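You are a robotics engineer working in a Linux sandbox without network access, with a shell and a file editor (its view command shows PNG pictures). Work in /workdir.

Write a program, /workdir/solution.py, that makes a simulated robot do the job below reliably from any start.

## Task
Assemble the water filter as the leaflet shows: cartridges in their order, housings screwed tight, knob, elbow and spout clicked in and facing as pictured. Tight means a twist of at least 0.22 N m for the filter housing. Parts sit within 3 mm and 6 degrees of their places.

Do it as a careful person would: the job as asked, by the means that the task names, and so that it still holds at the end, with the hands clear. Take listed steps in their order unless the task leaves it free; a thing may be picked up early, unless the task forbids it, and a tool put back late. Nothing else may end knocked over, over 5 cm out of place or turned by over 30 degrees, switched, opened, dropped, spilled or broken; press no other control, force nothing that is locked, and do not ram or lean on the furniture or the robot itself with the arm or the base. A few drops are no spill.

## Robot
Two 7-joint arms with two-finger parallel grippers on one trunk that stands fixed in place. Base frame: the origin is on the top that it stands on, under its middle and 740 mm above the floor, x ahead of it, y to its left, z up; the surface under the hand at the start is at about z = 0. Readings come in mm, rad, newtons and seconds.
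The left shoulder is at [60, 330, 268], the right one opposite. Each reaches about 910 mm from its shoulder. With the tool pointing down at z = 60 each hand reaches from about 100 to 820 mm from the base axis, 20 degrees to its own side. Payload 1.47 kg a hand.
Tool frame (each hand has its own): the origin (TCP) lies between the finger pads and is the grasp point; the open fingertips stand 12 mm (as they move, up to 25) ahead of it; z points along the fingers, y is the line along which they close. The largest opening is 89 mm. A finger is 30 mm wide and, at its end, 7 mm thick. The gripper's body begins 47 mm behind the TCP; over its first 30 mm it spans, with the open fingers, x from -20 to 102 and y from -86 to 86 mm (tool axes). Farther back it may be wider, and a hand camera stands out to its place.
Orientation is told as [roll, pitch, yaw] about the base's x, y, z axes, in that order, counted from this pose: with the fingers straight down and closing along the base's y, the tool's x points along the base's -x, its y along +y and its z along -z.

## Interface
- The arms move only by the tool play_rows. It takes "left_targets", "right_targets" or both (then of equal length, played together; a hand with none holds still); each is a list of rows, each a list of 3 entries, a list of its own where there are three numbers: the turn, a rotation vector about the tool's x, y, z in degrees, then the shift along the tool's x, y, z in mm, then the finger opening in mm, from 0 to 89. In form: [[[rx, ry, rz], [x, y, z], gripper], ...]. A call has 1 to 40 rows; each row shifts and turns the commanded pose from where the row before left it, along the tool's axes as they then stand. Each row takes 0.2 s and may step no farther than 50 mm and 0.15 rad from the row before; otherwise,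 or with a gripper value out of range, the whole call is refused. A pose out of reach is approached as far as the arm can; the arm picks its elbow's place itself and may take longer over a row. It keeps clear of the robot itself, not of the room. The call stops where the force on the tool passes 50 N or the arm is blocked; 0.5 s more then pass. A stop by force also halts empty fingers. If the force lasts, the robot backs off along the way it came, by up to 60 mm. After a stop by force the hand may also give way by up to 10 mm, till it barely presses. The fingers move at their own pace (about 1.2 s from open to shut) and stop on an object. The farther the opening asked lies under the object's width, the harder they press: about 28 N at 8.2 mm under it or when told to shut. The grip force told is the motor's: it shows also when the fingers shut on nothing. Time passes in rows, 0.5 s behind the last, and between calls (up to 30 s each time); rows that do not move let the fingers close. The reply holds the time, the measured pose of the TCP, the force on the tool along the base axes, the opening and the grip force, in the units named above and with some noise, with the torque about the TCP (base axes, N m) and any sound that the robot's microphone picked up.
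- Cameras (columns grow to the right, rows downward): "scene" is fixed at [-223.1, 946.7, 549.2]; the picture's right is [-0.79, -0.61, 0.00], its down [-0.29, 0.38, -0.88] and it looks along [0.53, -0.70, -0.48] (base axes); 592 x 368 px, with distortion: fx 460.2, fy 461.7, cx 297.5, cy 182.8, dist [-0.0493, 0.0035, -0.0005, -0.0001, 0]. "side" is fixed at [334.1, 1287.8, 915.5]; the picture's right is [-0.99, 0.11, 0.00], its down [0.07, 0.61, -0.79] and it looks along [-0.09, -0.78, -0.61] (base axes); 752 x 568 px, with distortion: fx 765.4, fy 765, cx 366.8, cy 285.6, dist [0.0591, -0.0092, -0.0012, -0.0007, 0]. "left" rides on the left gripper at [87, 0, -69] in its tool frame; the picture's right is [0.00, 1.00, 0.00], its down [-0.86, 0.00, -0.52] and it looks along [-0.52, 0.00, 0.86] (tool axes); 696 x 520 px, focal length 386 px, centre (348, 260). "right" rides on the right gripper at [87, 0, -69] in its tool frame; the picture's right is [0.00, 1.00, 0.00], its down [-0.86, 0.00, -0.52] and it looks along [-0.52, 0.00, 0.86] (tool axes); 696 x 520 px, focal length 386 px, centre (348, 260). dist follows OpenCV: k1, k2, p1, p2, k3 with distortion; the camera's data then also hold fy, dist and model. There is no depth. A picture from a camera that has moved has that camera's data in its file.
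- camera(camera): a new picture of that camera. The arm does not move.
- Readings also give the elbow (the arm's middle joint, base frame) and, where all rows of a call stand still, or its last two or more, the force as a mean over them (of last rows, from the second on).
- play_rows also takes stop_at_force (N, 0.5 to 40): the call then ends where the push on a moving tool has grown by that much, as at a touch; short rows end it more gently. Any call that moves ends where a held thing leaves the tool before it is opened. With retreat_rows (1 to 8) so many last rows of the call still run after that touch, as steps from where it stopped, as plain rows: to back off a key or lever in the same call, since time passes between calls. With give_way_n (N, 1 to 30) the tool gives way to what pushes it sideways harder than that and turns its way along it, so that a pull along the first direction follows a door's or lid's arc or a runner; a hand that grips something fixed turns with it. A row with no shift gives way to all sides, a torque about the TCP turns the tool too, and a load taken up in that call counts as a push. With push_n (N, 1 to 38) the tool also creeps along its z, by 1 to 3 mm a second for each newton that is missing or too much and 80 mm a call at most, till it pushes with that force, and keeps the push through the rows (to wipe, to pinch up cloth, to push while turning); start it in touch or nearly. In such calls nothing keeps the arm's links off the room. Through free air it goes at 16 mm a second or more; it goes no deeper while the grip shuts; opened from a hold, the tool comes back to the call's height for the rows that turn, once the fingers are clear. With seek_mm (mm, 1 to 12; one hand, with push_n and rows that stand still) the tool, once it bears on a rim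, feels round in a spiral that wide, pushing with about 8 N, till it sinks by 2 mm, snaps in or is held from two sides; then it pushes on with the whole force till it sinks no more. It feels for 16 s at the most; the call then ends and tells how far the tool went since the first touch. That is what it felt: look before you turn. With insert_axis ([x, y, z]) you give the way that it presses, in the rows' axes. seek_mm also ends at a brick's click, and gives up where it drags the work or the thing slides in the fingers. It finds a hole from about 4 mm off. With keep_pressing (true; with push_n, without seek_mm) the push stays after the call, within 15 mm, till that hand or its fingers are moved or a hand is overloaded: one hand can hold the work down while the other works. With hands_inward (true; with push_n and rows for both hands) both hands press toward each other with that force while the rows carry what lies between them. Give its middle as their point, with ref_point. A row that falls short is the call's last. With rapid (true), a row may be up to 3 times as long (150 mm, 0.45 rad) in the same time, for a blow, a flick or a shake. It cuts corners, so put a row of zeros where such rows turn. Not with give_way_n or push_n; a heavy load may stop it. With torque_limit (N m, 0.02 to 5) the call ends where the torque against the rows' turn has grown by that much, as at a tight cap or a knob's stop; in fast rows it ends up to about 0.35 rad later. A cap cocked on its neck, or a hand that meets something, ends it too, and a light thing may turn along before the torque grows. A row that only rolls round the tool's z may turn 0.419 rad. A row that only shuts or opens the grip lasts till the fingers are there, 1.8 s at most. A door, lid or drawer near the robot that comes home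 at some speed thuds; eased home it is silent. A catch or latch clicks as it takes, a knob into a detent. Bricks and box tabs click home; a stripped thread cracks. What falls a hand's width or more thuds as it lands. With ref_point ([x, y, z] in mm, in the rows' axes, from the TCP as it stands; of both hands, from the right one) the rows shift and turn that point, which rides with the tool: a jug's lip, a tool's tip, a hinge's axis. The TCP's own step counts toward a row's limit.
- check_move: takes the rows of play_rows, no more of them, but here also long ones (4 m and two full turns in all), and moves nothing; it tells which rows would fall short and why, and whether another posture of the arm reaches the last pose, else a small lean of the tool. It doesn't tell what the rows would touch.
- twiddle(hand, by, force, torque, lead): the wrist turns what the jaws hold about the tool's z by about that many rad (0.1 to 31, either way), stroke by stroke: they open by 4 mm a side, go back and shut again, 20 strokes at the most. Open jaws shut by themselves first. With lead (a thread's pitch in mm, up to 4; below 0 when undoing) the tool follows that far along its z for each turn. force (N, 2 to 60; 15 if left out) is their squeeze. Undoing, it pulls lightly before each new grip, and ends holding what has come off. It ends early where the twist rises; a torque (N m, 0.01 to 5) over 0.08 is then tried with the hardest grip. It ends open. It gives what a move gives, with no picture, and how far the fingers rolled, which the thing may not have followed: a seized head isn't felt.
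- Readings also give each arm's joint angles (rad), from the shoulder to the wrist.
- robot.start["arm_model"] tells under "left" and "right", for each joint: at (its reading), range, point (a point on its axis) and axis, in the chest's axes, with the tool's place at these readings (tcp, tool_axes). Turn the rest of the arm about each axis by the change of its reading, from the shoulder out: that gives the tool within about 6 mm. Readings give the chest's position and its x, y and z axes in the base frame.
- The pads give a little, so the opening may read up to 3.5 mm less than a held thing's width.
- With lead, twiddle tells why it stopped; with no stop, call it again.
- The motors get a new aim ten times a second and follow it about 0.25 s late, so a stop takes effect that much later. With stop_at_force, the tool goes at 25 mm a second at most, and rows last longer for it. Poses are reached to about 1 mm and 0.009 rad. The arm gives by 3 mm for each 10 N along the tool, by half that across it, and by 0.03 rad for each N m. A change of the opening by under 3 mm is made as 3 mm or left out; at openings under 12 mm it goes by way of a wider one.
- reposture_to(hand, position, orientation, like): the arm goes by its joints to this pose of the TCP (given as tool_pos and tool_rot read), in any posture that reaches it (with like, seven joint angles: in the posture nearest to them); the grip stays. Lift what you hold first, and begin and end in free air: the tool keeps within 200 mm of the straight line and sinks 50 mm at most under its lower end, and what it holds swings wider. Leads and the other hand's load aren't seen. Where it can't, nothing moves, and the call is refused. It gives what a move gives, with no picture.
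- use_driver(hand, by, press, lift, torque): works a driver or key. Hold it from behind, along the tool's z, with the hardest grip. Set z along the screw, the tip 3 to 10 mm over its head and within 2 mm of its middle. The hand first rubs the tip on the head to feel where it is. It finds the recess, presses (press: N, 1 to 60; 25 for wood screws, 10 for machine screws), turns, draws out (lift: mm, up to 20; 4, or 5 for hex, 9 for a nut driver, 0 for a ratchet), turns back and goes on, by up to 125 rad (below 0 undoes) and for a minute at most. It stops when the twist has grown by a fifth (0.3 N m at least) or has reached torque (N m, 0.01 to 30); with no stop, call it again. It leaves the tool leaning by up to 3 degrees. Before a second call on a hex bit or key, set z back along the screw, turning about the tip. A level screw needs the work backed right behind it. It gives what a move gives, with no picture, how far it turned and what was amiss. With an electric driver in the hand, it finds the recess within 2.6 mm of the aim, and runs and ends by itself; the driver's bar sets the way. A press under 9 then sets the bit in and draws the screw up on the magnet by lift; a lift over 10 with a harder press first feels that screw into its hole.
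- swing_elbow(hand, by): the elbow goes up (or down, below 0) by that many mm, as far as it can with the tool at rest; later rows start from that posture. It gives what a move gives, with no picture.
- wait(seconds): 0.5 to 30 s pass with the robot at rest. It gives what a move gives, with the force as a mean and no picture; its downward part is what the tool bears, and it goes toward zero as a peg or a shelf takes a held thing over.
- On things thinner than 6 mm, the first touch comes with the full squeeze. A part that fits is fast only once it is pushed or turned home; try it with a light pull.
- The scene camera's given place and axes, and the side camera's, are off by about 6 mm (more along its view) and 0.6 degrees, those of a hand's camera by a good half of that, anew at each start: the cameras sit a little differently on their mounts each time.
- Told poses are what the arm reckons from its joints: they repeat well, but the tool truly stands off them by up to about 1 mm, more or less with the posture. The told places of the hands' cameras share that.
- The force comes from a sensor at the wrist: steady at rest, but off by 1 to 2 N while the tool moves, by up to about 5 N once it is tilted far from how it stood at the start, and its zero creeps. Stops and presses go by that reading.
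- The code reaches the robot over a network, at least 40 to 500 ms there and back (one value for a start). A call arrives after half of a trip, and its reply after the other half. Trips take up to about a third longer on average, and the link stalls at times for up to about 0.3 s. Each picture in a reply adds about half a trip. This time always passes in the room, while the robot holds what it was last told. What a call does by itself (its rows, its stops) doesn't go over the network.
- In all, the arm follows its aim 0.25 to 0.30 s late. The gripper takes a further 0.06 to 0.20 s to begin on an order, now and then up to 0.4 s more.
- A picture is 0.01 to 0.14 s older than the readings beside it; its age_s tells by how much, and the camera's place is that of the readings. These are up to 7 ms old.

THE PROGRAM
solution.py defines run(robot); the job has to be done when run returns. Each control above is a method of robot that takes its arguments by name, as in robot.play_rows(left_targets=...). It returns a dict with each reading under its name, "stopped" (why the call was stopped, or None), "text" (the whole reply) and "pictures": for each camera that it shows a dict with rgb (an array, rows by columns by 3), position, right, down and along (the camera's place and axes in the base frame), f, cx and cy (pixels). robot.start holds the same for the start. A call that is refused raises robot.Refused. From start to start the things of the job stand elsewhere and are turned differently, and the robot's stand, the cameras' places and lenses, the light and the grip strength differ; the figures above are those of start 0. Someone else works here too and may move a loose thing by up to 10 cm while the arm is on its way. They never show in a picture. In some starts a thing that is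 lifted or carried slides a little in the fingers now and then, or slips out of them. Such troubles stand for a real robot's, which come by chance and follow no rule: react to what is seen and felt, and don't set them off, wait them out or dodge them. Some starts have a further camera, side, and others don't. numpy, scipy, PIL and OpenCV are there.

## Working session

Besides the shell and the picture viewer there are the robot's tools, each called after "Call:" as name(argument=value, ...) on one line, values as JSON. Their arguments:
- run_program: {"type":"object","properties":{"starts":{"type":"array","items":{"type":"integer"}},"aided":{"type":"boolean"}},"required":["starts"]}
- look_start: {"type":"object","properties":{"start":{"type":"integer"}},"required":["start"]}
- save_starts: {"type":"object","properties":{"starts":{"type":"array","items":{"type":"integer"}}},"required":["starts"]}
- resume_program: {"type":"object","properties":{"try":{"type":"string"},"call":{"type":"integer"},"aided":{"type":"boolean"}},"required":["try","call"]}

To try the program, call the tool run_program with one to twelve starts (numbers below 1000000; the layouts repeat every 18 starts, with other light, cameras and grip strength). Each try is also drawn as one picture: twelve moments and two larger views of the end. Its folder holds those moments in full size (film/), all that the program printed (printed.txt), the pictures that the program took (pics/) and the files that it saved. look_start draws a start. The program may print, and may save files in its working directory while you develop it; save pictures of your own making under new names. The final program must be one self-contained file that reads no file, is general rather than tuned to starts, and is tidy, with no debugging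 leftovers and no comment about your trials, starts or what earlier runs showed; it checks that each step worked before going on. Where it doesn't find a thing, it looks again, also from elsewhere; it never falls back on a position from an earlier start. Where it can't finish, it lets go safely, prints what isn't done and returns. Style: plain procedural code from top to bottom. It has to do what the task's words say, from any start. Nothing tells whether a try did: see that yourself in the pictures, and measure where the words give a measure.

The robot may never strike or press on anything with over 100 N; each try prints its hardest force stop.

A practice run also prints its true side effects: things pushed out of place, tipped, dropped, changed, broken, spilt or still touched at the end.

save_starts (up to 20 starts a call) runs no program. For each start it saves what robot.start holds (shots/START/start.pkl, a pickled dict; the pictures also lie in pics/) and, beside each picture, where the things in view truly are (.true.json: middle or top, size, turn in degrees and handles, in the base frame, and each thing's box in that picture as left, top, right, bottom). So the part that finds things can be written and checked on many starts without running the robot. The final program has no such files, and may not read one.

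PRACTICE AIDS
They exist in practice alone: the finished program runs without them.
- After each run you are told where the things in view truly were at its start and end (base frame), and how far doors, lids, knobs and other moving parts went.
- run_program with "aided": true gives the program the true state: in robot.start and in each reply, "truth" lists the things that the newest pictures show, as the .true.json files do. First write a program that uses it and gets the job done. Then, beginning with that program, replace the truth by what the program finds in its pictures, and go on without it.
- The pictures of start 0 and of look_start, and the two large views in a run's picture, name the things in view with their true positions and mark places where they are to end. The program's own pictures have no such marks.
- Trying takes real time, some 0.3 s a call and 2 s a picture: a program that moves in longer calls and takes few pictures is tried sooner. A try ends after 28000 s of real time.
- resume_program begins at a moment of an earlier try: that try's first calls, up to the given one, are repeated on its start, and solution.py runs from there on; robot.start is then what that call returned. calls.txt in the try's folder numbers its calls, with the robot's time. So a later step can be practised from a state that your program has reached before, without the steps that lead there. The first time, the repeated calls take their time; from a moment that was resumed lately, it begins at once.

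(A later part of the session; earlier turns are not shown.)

View /workdir/view/a.png

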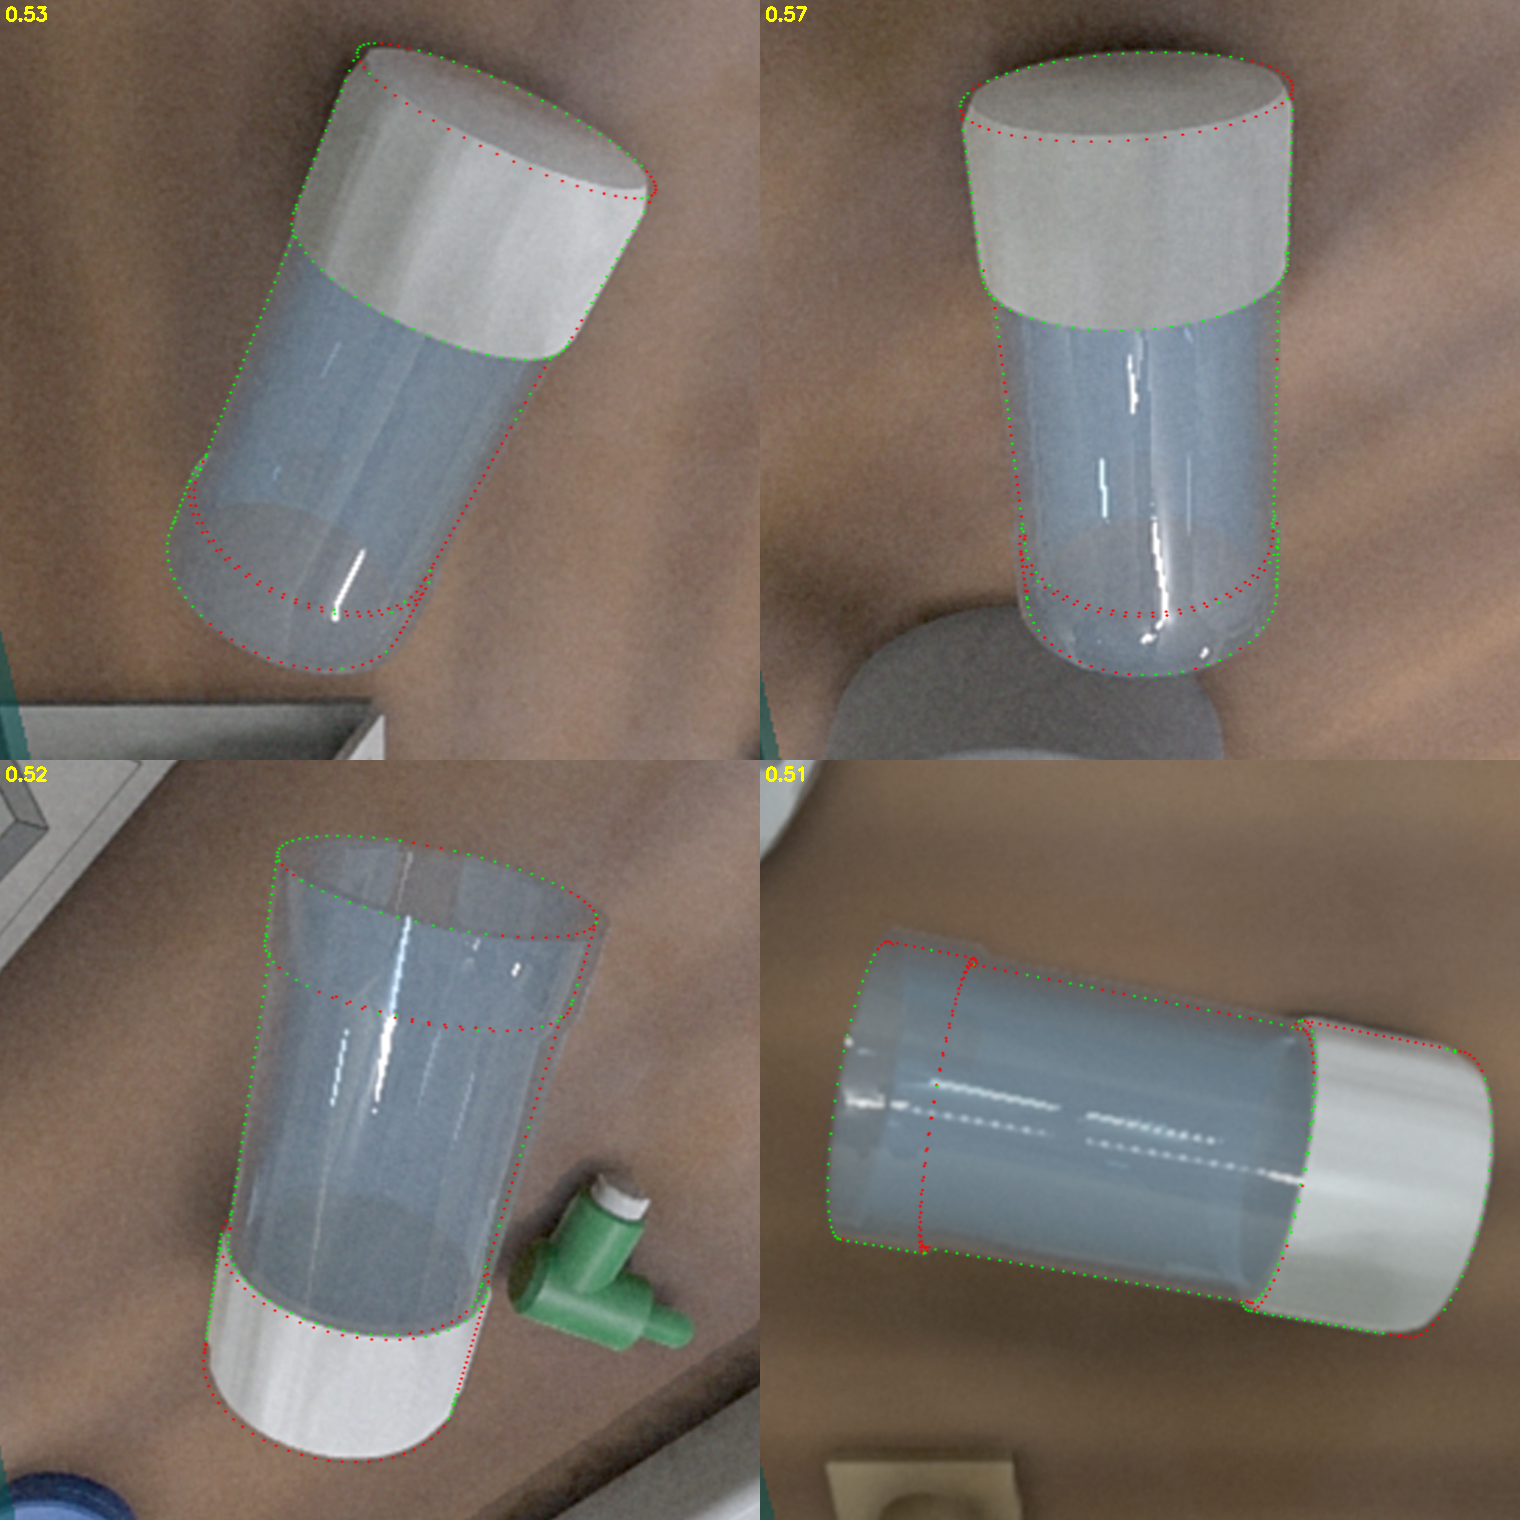

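```bash
cd /workdir && ls src dev tools && wc -l src/* && cat src/a_head.py src/b_arm.py
```

```text
dev:
data1.py
e1.py
e10.py
e2.py
e3.py
e4.py
e5.py
e6.py
e7.py
e8.py
e9.py
kin0.py
lib0.py
lib1.py
probe1.py
rec.py

src:
a_head.py
b_arm.py
c_move.py
d_look.py
e_fit.py
f_parts.py

tools:
arm.py
arm2.py
build.sh
col.py
common.py
ds.py
fitbase.py
gam.py
geo.py
last.sh
leaf.py
pl.sh
rect.py
sheet.py
t1.py
t2.py
t3.py
t4.py
t5.py
t6.py
t7.py
t8.py
t9.py
   57 src/a_head.py
  245 src/b_arm.py
  173 src/c_move.py
   62 src/d_look.py
  156 src/e_fit.py
   26 src/f_parts.py
  719 total
"""Assembles the water filter as its leaflet shows. Lengths are in mm, angles in degrees (joints in rad)."""
import cv2
import numpy as np
from scipy import ndimage
from scipy.spatial.transform import Rotation

cv2.setNumThreads(1)
HANDS = ("left", "right")
X, Y, Z = np.eye(3)
bot = {}      # the robot, its last readings, the commanded poses, the cameras' mounts, what each hand holds
world = {}    # the base, the parts and everything else that has been seen on the table


class Trouble(Exception):
    """A step did not work out and has to be begun again from a fresh look."""


# ---------------------------------------------------------------- poses

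def pose(turn=None, place=(0, 0, 0)):
    T = np.eye(4)
    T[:3, :3] = np.eye(3) if turn is None else turn
    T[:3, 3] = place
    return T


def spin(axis, degrees):
    return Rotation.from_rotvec(np.radians(degrees) * np.asarray(axis, float)).as_matrix()


def inverse(T):
    return pose(T[:3, :3].T, -T[:3, :3].T @ T[:3, 3])


def apply(T, points):
    return np.asarray(points, float) @ T[:3, :3].T + T[:3, 3]


def shifted(T, by):
    return pose(T[:3, :3], T[:3, 3] + by)


def unit(v):
    return v / np.maximum(np.linalg.norm(v, axis=-1, keepdims=True), 1e-9)


def heading(v):
    return np.degrees(np.arctan2(v[1], v[0]))


FINGERS_DOWN = np.diag([-1.0, 1, -1])


def tool_turn(yaw, pitch=0):
    return spin(Z, yaw) @ spin(Y, pitch) @ FINGERS_DOWN


# ---------------------------------------------------------------- the arms

UPPER_ARM, FOREARM, WRIST = np.array([[52.5, 0, 293], [-77.5, 0, 342.5], [-76, 0, 246.7]])
TOOL_FLIP = np.diag([-1.0, -1, 1])
JOINT_SIGN = {"left": np.array([-1, 1, -1, 1, -1, 1, -1.0]), "right": np.ones(7)}
SIDE = {"left": 1, "right": -1}
JOINT_LOW = np.array([-3.054, -1.5, -3.054, -0.052, -3.054, -1.658, -3.054])
JOINT_HIGH = np.array([3.054, 2.059, 3.054, 3.159, 3.054, 3.106, 3.054])
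PARKED = np.array([-0.55, -0.7, 0, 1.8, 0, 2.04, 0])
# Balls that cover the left arm's links (link, x, y, z, radius); the right arm is its mirror image.
LINK_BALLS = np.array([
    [0, 0, 0, -220, 47], [0, 0, 0, -165, 47], [0, 0, 0, -110, 47], [0, 0, 0, -55, 47], [0, 0, 0, 0, 52],
    [0, 0, -45, 0, 52], [1, 0, -90, 0, 50], [1, 0, -90, 55, 48], [1, 0, -90, 110, 50], [1, 0, -45, 110, 50],
    [1, 0, 0, 110, 52], [1, 0, 0, 165, 47], [2, 0, 0, 215, 48], [2, 25, -20, 255, 48], [2, 52, -20, 293, 48],
    [2, 52, 25, 293, 48], [3, 0, 75, 0, 46], [3, -38, 70, 45, 46], [3, -77, 50, 90, 46], [3, -77, 0, 90, 48],
    [3, -77, 0, 140, 45], [4, 0, 0, -155, 45], [4, 0, 25, -115, 42], [4, 0, 60, -80, 40], [4, 0, 62, -40, 40],
    [4, 0, 58, 0, 44], [5, 0, -10, 0, 48], [5, -38, 0, -5, 46], [5, -76, 0, -10, 48], [5, -76, 0, 40, 45]], float)
LINK_OF_BALL = LINK_BALLS[:, 0].astype(int)
# Balls that cover the gripper's body and its camera (x, y, z, radius in the tool frame).
BODY_BALLS = np.array([
    [0, 0, -165, 42], [0, 42, -165, 16], [0, -42, -165, 16], [0, 16, -132, 40], [0, -16, -132, 40],
    [0, 22, -100, 34], [0, -22, -100, 34], [0, 31, -68, 24], [0, 0, -68, 24], [0, -31, -68, 24],
    [-40, 0, -108, 26], [87, 0, -78, 24], [58, 0, -98, 14]], float)


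def fingertip(gap):
    """How far the fingertips stand ahead of the tool's origin."""
    return float(np.interp(gap, [0, 8, 17, 30, 40, 52, 70, 89], [24.6, 25.3, 25.4, 25.1, 24.4, 22.9, 19, 12.3]))


def hand_balls(gap):
    """The gripper at this opening as balls in the tool frame, a small safety margin included."""
    pad = [[x, y, 2, 2] for x in (-15, -7.5, 0, 7.5, 15) for y in (0, 6.5)]
    pad += [[x, y, back, 2.5] for back in (11, 25, 40) for x, y in ((-15, 3), (15, 3), (-8, 13), (8, 13), (0, 0))]
    links = [[x, y, back, 15] for x in (-6, 6) for y, back in ((8, 50), (24, 60), (38, 73))]
    one = np.array(pad + links) * [1, 1, -1, 1] + [0, gap / 2, fingertip(gap), 0]
    return np.vstack([BODY_BALLS + [0, 0, 0, 4], one, one * [1, -1, 1, 1]])


def axis_turns(angle, about):
    i, j = ((0, 1), (2, 0))[about == "y"]
    M = np.zeros(np.shape(angle) + (3, 3))
    M[..., 3 - i - j, 3 - i - j] = 1
    M[..., i, i] = M[..., j, j] = np.cos(angle)
    M[..., j, i] = np.sin(angle)
    M[..., i, j] = -np.sin(angle)
    return M


def link_frames(hand, q):
    """Axes and origins of the six links and the tool, for each row of joint angles."""
    q = np.atleast_2d(q) * JOINT_SIGN[hand]
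    turns = [axis_turns(q[:, 0], "z")]
    for k in range(1, 7):
        turns.append(turns[-1] @ axis_turns(q[:, k], "zy"[k % 2]))
    shoulder = np.broadcast_to(bot["shoulder"][hand], (len(q), 3))
    elbow = shoulder + turns[2] @ UPPER_ARM
    wrist = elbow + turns[3] @ FOREARM
    origins = [shoulder, shoulder, shoulder, elbow, wrist, wrist, wrist + turns[5] @ WRIST]
    return np.stack(turns[:6] + [turns[6] @ TOOL_FLIP], 1), np.stack(origins, 1)


def tool_at(hand, q):
    turns, origins = link_frames(hand, q)
    return pose(turns[0, 6], origins[0, 6])


def arm_balls(hand, q, tool_balls):
    """Centres (posture, ball, xyz) and radii of the balls round the links and then those that ride on the tool."""
    turns, origins = link_frames(hand, q)
    local = LINK_BALLS[:, 1:4] * [1, SIDE[hand], 1]
    links = origins[:, LINK_OF_BALL] + np.einsum("nbij,bj->nbi", turns[:, LINK_OF_BALL], local)
    tool = origins[:, 6:] + tool_balls[:, :3] @ turns[:, 6].transpose(0, 2, 1)
    return np.concatenate([links, tool], 1), np.r_[LINK_BALLS[:, 4], tool_balls[:, 3]]


def postures(hand, T):
    """Joint angles that reach this tool pose, in closed form for a sweep of the last joint."""
    q7 = np.radians(np.arange(-165, 166, 5.0))
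    R6 = T[:3, :3] @ TOOL_FLIP @ axis_turns(-q7, "z")
    span = T[:3, 3] - R6 @ WRIST - bot["shoulder"][hand]
    a, b = np.linalg.norm(UPPER_ARM), np.linalg.norm(FOREARM)
    bend = ((span ** 2).sum(1) - a * a - b * b) / (2 * a * b)
    q4 = np.arctan2(*UPPER_ARM[::2]) - np.arctan2(*FOREARM[::2]) + np.arccos(np.clip(bend, -1, 1))
    in4 = axis_turns(-q4, "y") @ UPPER_ARM + FOREARM
    in6 = np.einsum("nji,nj->ni", R6, span)
    rest = in4[:, 0] ** 2 - in6[:, 1] ** 2
    found = []
    for wrist_side in (1, -1):
        x = wrist_side * np.sqrt(np.maximum(rest, 0))
        q6 = np.arctan2(x, in4[:, 2]) - np.arctan2(in6[:, 0], in6[:, 2])
        q5 = np.arctan2(0, in4[:, 0]) - np.arctan2(in6[:, 1], x)
        M = R6 @ axis_turns(-q6, "y") @ axis_turns(-q5, "z") @ axis_turns(-q4, "y")
        for s in (1, -1):
            q = np.c_[np.arctan2(s * M[:, 1, 2], s * M[:, 0, 2]), s * np.arccos(np.clip(M[:, 2, 2], -1, 1)),
                      np.arctan2(s * M[:, 2, 1], -s * M[:, 2, 0]), q4, q5, q6, q7]
            q = ((q + np.pi) % (2 * np.pi) - np.pi) * JOINT_SIGN[hand]
            found.append(q[(abs(bend) < 0.985) & (rest > 0) & (joint_room(q) > 0.06)])
    return np.vstack(found)


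def joint_room(q):
    return np.minimum(q - JOINT_LOW, JOINT_HIGH - q).min(-1)


def follow(hand, q, goal):
    """Where the joints go when rows lead the tool straight to the goal, and for which postures that works."""
    q = np.array(np.atleast_2d(q))
    fine = np.ones(len(q), bool)
    for share in (1 / 3, 1 / 2, 1, 1, 1):
        turns, origins = link_frames(hand, q)
        axes = np.stack([turns[:, k, :, 2 - k % 2] for k in range(7)], 1) * JOINT_SIGN[hand][:, None]
        J = np.concatenate([np.cross(axes, origins[:, 6:] - origins), 200 * axes], 2).transpose(0, 2, 1)
        twist = Rotation.from_matrix(goal[:3, :3] @ turns[:, 6].transpose(0, 2, 1)).as_rotvec()
        error = np.c_[goal[:3, 3] - origins[:, 6], 200 * twist]
        pull = np.linalg.solve(J @ J.transpose(0, 2, 1) + 25 * np.eye(6), share * error[..., None])
        step = (J.transpose(0, 2, 1) @ pull)[..., 0]
        q += step
        fine &= (joint_room(q) > 0.04) & (abs(step).max(1) < 0.6)
    return q, fine & (abs(error).max(1) < 1)


# ---------------------------------------------------------------- solids and free space

MAP_CORNER, MAP_SHAPE, FIELD_CELL = np.array([-200, -1000]), (130, 270, 42), 8.0
CRUISE_HEIGHT = 110


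def rod(a, b, radius, paint=None, bore=0):
    """A cylinder or tube from a to b, as (pose, half sizes, bore, paint). A block has None for its bore."""
    a, b = np.array(a, float), np.array(b, float)
    z = unit(b - a)
    x = unit(np.cross(Y if abs(z[1]) < 0.9 else X, z))
    half = np.array([radius, radius, np.linalg.norm(b - a) / 2])
    return pose(np.c_[x, np.cross(z, x), z], (a + b) / 2), half, bore, paint


def post(bottom, top, radius, paint=None, bore=0, at=(0, 0)):
    return rod([*at, bottom], [*at, top], radius, paint, bore)


def block(low, high, paint=None):
    low, high = np.array(low, float), np.array(high, float)
    return pose(None, (low + high) / 2), (high - low) / 2, None, paint


def placed(solids, T):
    return [(T @ own, *rest) for own, *rest in solids]


def distance_to(points, solids, limit=60.0):
    """Signed distance from each point to the nearest solid, up to the limit."""
    nearest = np.full(len(points), limit)
    low, high = points.min(0) - limit, points.max(0) + limit
    for T, half, bore, _ in solids:
        extent = abs(T[:3, :3]) @ half
        if (T[:3, 3] + extent < low).any() or (T[:3, 3] - extent > high).any():
            continue
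        local = abs((points - T[:3, 3]) @ T[:3, :3])
        over = local - half
        if bore is not None:
            radius = np.hypot(local[:, 0], local[:, 1])
            over = np.c_[np.maximum(radius - half[0], bore - radius if bore else -np.inf), over[:, 2]]
        gap = np.sqrt((np.maximum(over, 0) ** 2).sum(1)) + np.minimum(over.max(1), 0)
        np.minimum(nearest, gap, out=nearest)
    return nearest


def stand_solids():
    """The robot's mast and the feet of its arms."""
    solids = [post(0, 48, 54), post(0, 85, 30), block([-115, -30, 80], [84, 30, 104]),
              rod([-20, 0, 100], [-180, 0, 1000], 30)]
    for x, y, _ in bot["shoulder"].values():
        solids += [post(0, 14, 64, at=(x, y)), block([x - 90, y - 30, 0], [x, y + 30, 65])]
    return solids


def room_gap(centres, radii, without=None):
    """For each set of balls, its least distance to the table and to all that stands on it, bar one part."""
    points = centres.reshape(-1, 3)
    solids = world["fixed"] + [s for part in world["parts"] if part is not without for s in solids_of(part)]
    gap = np.minimum(distance_to(points, solids, 90.0), clutter_distance(points))
    gap = np.minimum(gap, np.minimum(points[:, :2] - world["walls"][0], world["walls"][1] - points[:, :2]).min(1))
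    return (gap.reshape(centres.shape[:-1]) - radii).min(-1)


def clutter_distance(points):
    cells = (points - [*MAP_CORNER, 0]) / FIELD_CELL - 0.5
    gap = ndimage.map_coordinates(world["field"], cells.T, order=1, mode="nearest")
    return gap + np.maximum(0, points[:, 2] - FIELD_CELL * world["field"].shape[2])


def ball_gap(centres, radii, others, other_radii):
    square = (centres ** 2).sum(-1)[..., None] + (others ** 2).sum(-1)[..., None, :] - 2 * centres @ np.swapaxes(others, -1, -2)
    return (np.sqrt(np.maximum(square, 0)) - radii[:, None] - other_radii).min((-1, -2))


def other_hand(hand):
    return HANDS[1 - HANDS.index(hand)]


def arm_gap(hand, q, tool_balls, other_q, without=None):
    """Spare room of the arm in each posture: from itself, from the other arm and, for its links, from the room."""
    centres, radii = arm_balls(hand, q, tool_balls)
    link = np.r_[LINK_OF_BALL, np.full(len(tool_balls), 6)]
    others, other_radii = arm_balls(other_hand(hand), other_q, hand_balls(89)[::2])
    gap = ball_gap(centres[:, link > 0], radii[link > 0], others[0], other_radii) - 15
    for far, near, margin in ((link == 6, link <= 2, 20), ((link == 4) | (link == 5), link <= 1, 6),
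                              (link == 6, (link == 3) | (np.arange(len(link)) == 21), 0), (link == 3, link == 0, 0)):
        gap = np.minimum(gap, ball_gap(centres[:, far], radii[far], centres[:, near], radii[near]) - margin)
    moving = (link >= 2) & (link <= 5)
    floor = (centres[:, moving, 2] - radii[moving]).min(1)
    return np.minimum(gap, np.minimum(room_gap(centres[:, moving], radii[moving], without), floor) - 15)


def tool_gap(poses, tool_balls, without=None):
    return room_gap(np.array([apply(T, tool_balls[:, :3]) for T in poses]), tool_balls[:, 3], without).min()


def reach(hand, way, tool_balls, without=None):
    """The best posture from which rows can lead the tool through these poses, as (cost, joints), or None."""
    between = [pose(b[:3, :3], (a[:3, 3] + b[:3, 3]) / 2) for a, b in zip(way, way[1:])]
    spare = tool_gap(way + between, tool_balls, without)
    lowest = min((apply(T, tool_balls[:, :3])[:, 2] - tool_balls[:, 3]).min() for T in way)
    q = postures(hand, way[0]) if spare > 0 and lowest > -1 else []
    if not len(q):
        return None
    turns, origins = link_frames(hand, q)
    awkward = (0.6 * q[:, 2] ** 2 + 0.3 * q[:, 4] ** 2 + 0.2 * q[:, 0] ** 2 + 6 * np.maximum(0, 0.35 - joint_room(q))
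               + 2 * np.maximum(0, 0.35 - abs(q[:, 5])) + 2 * np.maximum(0, 1.4 - q[:, 3])
               + np.maximum(0, 420 - origins[:, 3, 2]) / 150)
    cost = awkward + 0.05 * ((q - joints(hand)) ** 2).sum(1)
    gap = arm_gap(hand, q, tool_balls[:len(BODY_BALLS)], PARKED, without)
    best = [k for k in np.argsort(cost + np.maximum(0, 25 - gap) / 10) if gap[k] > 0][:10]
    if not best:
        return None
    q, cost, gap, now = q[best], cost[best], gap[best], q[best]
    for T in way[1:]:
        now, fine = follow(hand, now, T)
        gap = np.minimum(gap, arm_gap(hand, now, tool_balls, PARKED, without))
        cost = np.where(fine & (gap > 0), cost + 3 * np.maximum(0, 0.25 - joint_room(now)), np.inf)
    cost = cost + np.maximum(0, 25 - gap) / 10 + np.maximum(0, 14 - spare) / 5
    return (cost.min(), q[cost.argmin()]) if np.isfinite(cost.min()) else None
```

```bash
cd /workdir && cat src/c_move.py src/d_look.py
```

```text
# ---------------------------------------------------------------- moving

def joints(hand):
    return np.array(bot["reading"][hand + "_joint angles"])


def tool_pose(hand):
    reading = bot["reading"]
    return pose(Rotation.from_euler("xyz", reading[hand + "_tool_rot"]).as_matrix() @ FINGERS_DOWN,
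                reading[hand + "_tool_pos"])


def opening(hand):
    return bot["reading"][hand + "_finger_gap"]


def heard(*sounds):
    return any(sound in line for line in bot["reading"]["text"].split("\n") if line.startswith("heard") for sound in sounds)


def play(hand, rows, **options):
    """Plays (turn, shift) rows at the present opening. Tells whether they ran to their end."""
    rows = [[[float(v) for v in turn], [float(v) for v in shift], float(bot["grip"][hand])] for turn, shift in rows]
    for first in range(0, len(rows), 40):
        bot["reading"] = bot["robot"].play_rows(**{hand + "_targets": rows[first:first + 40]}, **options)
        if bot["reading"]["stopped"] or "out of reach" in bot["reading"]["text"]:
            return False
    return True


def still(count=1):
    return [(np.zeros(3), np.zeros(3))] * count


def straight_rows(start, goal, step):
    turn = Rotation.from_matrix(start[:3, :3].T @ goal[:3, :3]).as_rotvec()
    shift = start[:3, :3].T @ (goal[:3, 3] - start[:3, 3])
    count = int(max(1, np.ceil(np.linalg.norm(shift) / step), np.ceil(np.linalg.norm(turn) / 0.12)))
    return [(np.degrees(turn / count), Rotation.from_rotvec(-turn * k / count).apply(shift / count)) for k in range(count)]


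def move(hand, goal, step=30, touch=None):
    """Moves straight to the goal. With touch (N), ends at that push and tells whether it came."""
    start = bot["aim"][hand]
    rows = straight_rows(start, goal, step)
    if play(hand, rows, stop_at_force=touch) if touch else play(hand, rows + still()):
        bot["aim"][hand] = goal
        return False
    reason = bot["reading"]["stopped"] or "out of reach"
    bot["aim"][hand] = tool_pose(hand)
    if not touch or "as much as was asked" not in reason:
        raise Trouble(f"the {hand} hand was stopped: {reason}")
    along = unit(goal[:3, 3] - start[:3, 3])
    bot["aim"][hand] = shifted(pose(goal[:3, :3], start[:3, 3]), along * (along @ (tool_pose(hand) - start)[:3, 3]))
    return True


def nudge(hand, by, step=30, touch=None):
    return move(hand, shifted(bot["aim"][hand], by), step, touch)


def set_grip(hand, gap):
    if gap != bot["grip"][hand]:
        bot["grip"][hand] = gap
        play(hand, still())


def riding_balls(hand):
    """The gripper and what it holds."""
    balls = hand_balls(opening(hand))
    part = bot["held"][hand]
    return balls if part is None else np.vstack([balls, load_balls(part["kind"], part["in_hand"])])


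def posture_gaps(hand, q, balls):
    """For each posture, the spare room of the arm, that of the tool, and the tool's height over the cruising level."""
    centres, radii = arm_balls(hand, q, balls)
    centres, radii = centres[:, len(LINK_BALLS):], radii[len(LINK_BALLS):]
    return np.c_[arm_gap(hand, q, balls, joints(other_hand(hand)), bot["held"][hand]),
                 room_gap(centres, radii, bot["held"][hand]) - 20, (centres[..., 2] - radii).min(1) - CRUISE_HEIGHT]


def swing_is_clear(hand, a, b, balls):
    """Whether the joints can go straight from a to b with room to spare, or else with no less than at the ends."""
    share = np.linspace(0, 1, 3 + int(abs(b - a).max() / 0.04))[:, None]
    gaps = posture_gaps(hand, a + share * (b - a), balls)
    return (gaps > np.minimum(10, gaps[0] + share * (gaps[-1] - gaps[0]) - 3)).all()


def routes(hand, goal_q):
    """Yields clear ways to a posture, each a list of postures: straight, raised, or by way of others."""
    start, balls = joints(hand), riding_balls(hand)

    def raised(q, height):
        higher, fine = follow(hand, q, shifted(tool_at(hand, q), height * Z))
        return [higher[0]] if height and fine[0] and swing_is_clear(hand, q, higher[0], balls) else []

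    def clear(stops):
        return all(swing_is_clear(hand, a, b, balls) for a, b in zip(stops, stops[1:]))

    if clear([start, goal_q]):
        yield [goal_q]
    for rise, drop in ((60, 0), (0, 60), (60, 60), (150, 0), (0, 150), (150, 150)):
        up, down = raised(start, rise), raised(goal_q, drop)
        if up + down and clear([([start] + up)[-1], (down + [goal_q])[0]]):
            yield up + down + [goal_q]
    chance = np.random.default_rng(0)
    ends = [[q] + raised(q, 100) for q in (start, goal_q)]
    tries = (start + goal_q) / 2 + chance.normal(size=(400, 7)) * np.linspace(0.2, 1.0, 400)[:, None]
    tries = tries[joint_room(tries) > 0.1]
    tries = tries[posture_gaps(hand, tries, balls).min(1) > 15]
    tries = tries[link_frames(hand, tries)[1][:, 4:, 0].min(1) > -200][:40]
    leaving = [q for q in tries if clear([ends[0][-1], q])]
    arriving = [q for q in tries if clear([q, ends[1][-1]])]
    pairs = [(abs(a - start).max() + abs(a - b).max() + abs(b - goal_q).max(), i, j)
             for i, a in enumerate(leaving) for j, b in enumerate(arriving)]
    for _, i, j in sorted(pairs)[:40]:
        vias = [leaving[i]] if (leaving[i] == arriving[j]).all() else [leaving[i], arriving[j]]
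        if clear(vias):
            yield ends[0][1:] + vias + ends[1][::-1]


def swing(hand, q, goal=None):
    """Goes straight by the joints to this posture, in halves where the tool strays far from a line."""
    start = joints(hand)
    places = link_frames(hand, np.linspace(start, q, 9))[1][:, 6]
    stray = np.linalg.norm(places - np.linspace(places[0], places[-1], 9), axis=1).max()
    if stray > 170 or places[:, 2].min() < min(places[0, 2], places[-1, 2]) - 40:
        swing(hand, (start + q) / 2)
        return swing(hand, q, goal)
    goal = tool_at(hand, q) if goal is None else goal
    angles = Rotation.from_matrix(goal[:3, :3] @ FINGERS_DOWN).as_euler("xyz")
    bot["reading"] = bot["robot"].reposture_to(hand=hand, position=goal[:3, 3].tolist(), orientation=angles.tolist(),
                                               like=q.tolist())
    bot["aim"][hand] = goal
    if bot["reading"]["stopped"]:
        bot["aim"][hand] = tool_pose(hand)
        raise Trouble(f"the {hand} arm was stopped: {bot['reading']['stopped']}")


def travel(hand, q, goal=None):
    """Brings the arm to a posture by a clear way. Tells whether it got there."""
    for attempt in range(3):
        start = joints(hand)
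        for count, route in enumerate(routes(hand, q)):
            try:
                for via in route[:-1]:
                    swing(hand, via)
                swing(hand, q, goal)
                return True
            except bot["robot"].Refused:
                if count == 3:
                    return False
                if abs(joints(hand) - start).max() > 0.02:
                    break
        else:
            return False
    return False


def park(hand):
    if abs(joints(hand) - PARKED).max() > 0.15:
        return travel(hand, PARKED)
    return True


def bring(hand, q, goal):
    """Parks the other arm and brings this one to the goal."""
    if not park(other_hand(hand)) and not (park(hand) and park(other_hand(hand))):
        raise Trouble("the arms are in each other's way")
    return travel(hand, q, goal)


# ---------------------------------------------------------------- looking

CAMERA = pose(Rotation.from_matrix([[0, -0.855, -0.5185], [1, 0, 0], [0, -0.5185, 0.855]]).as_matrix(), [87, 0, -69])


def snap(hand):
    """Takes a picture with a hand's camera and notes how the robot stood."""
    picture = bot["robot"].camera(camera=hand)["pictures"][hand]
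    axes = Rotation.from_matrix(np.c_[picture["right"], picture["down"], picture["along"]]).as_matrix()
    return {"hand": hand, "rgb": np.asarray(picture["rgb"]), "told": pose(axes, picture["position"]), "f": picture["f"],
            "centre": np.array([picture["cx"], picture["cy"]]) - 0.5, "tool": tool_pose(hand),
            "joints": {h: joints(h) for h in HANDS}, "gap": opening(hand)}


def look_from(eyes, target, hands=HANDS, rolls=range(0, 360, 45)):
    """Looks at the target from the first of these places that an empty hand can reach. Gives the view or None."""
    for eye in eyes:
        along = unit(np.asarray(target, float) - eye)
        right = unit(np.cross(X, along))
        options = []
        for hand in [h for h in hands if bot["held"][h] is None]:
            for roll in rolls:
                axes = np.c_[right, np.cross(along, right), along] @ spin(Z, roll)
                goal = pose(axes, eye) @ inverse(CAMERA)
                found = reach(hand, [goal], hand_balls(89))
                if found:
                    options.append((found[0] + (abs(joints(other_hand(hand)) - PARKED).max() > 0.15), hand, found[1], goal))
        for _, hand, q, goal in sorted(options, key=lambda option: option[0])[:3]:
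            if bring(hand, q, goal):
                set_grip(hand, 89)
                play(hand, still())
                return snap(hand)
    return None


def set_heights(heights):
    """Turns a map of heights into the distance from each cell of the space over the table to what stands there."""
    levels = (np.arange(MAP_SHAPE[2]) + 0.5) * FIELD_CELL
    filled = levels < heights[..., None] + FIELD_CELL / 2 * (heights[..., None] > 0)
    world["heights"] = heights
    world["field"] = (ndimage.distance_transform_edt(~filled) * FIELD_CELL - FIELD_CELL / 2).astype(np.float32)


def map_cells():
    return np.stack(np.meshgrid(*(np.arange(n) + 0.5 for n in MAP_SHAPE[:2]), indexing="ij"), -1) * FIELD_CELL + MAP_CORNER


def unknown_heights():
    x = map_cells()[..., 0]
    return np.select([x < -120, x < 450], [0, 210], 280)


def begin(robot):
    start = robot.start
    bot.update(robot=robot, reading=start, held={h: None for h in HANDS}, grip={h: 89 for h in HANDS},
               mount={h: np.eye(4) for h in HANDS},
               shoulder={h: np.add(start["arm_model"][h]["point"][1], start["chest position"]) for h in HANDS})
    bot["aim"] = {h: tool_pose(h) for h in HANDS}
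    world.update(parts=[], fixed=stand_solids(), walls=np.array([[-400.0, -560], [680, 560]]))
    set_heights(unknown_heights())
```

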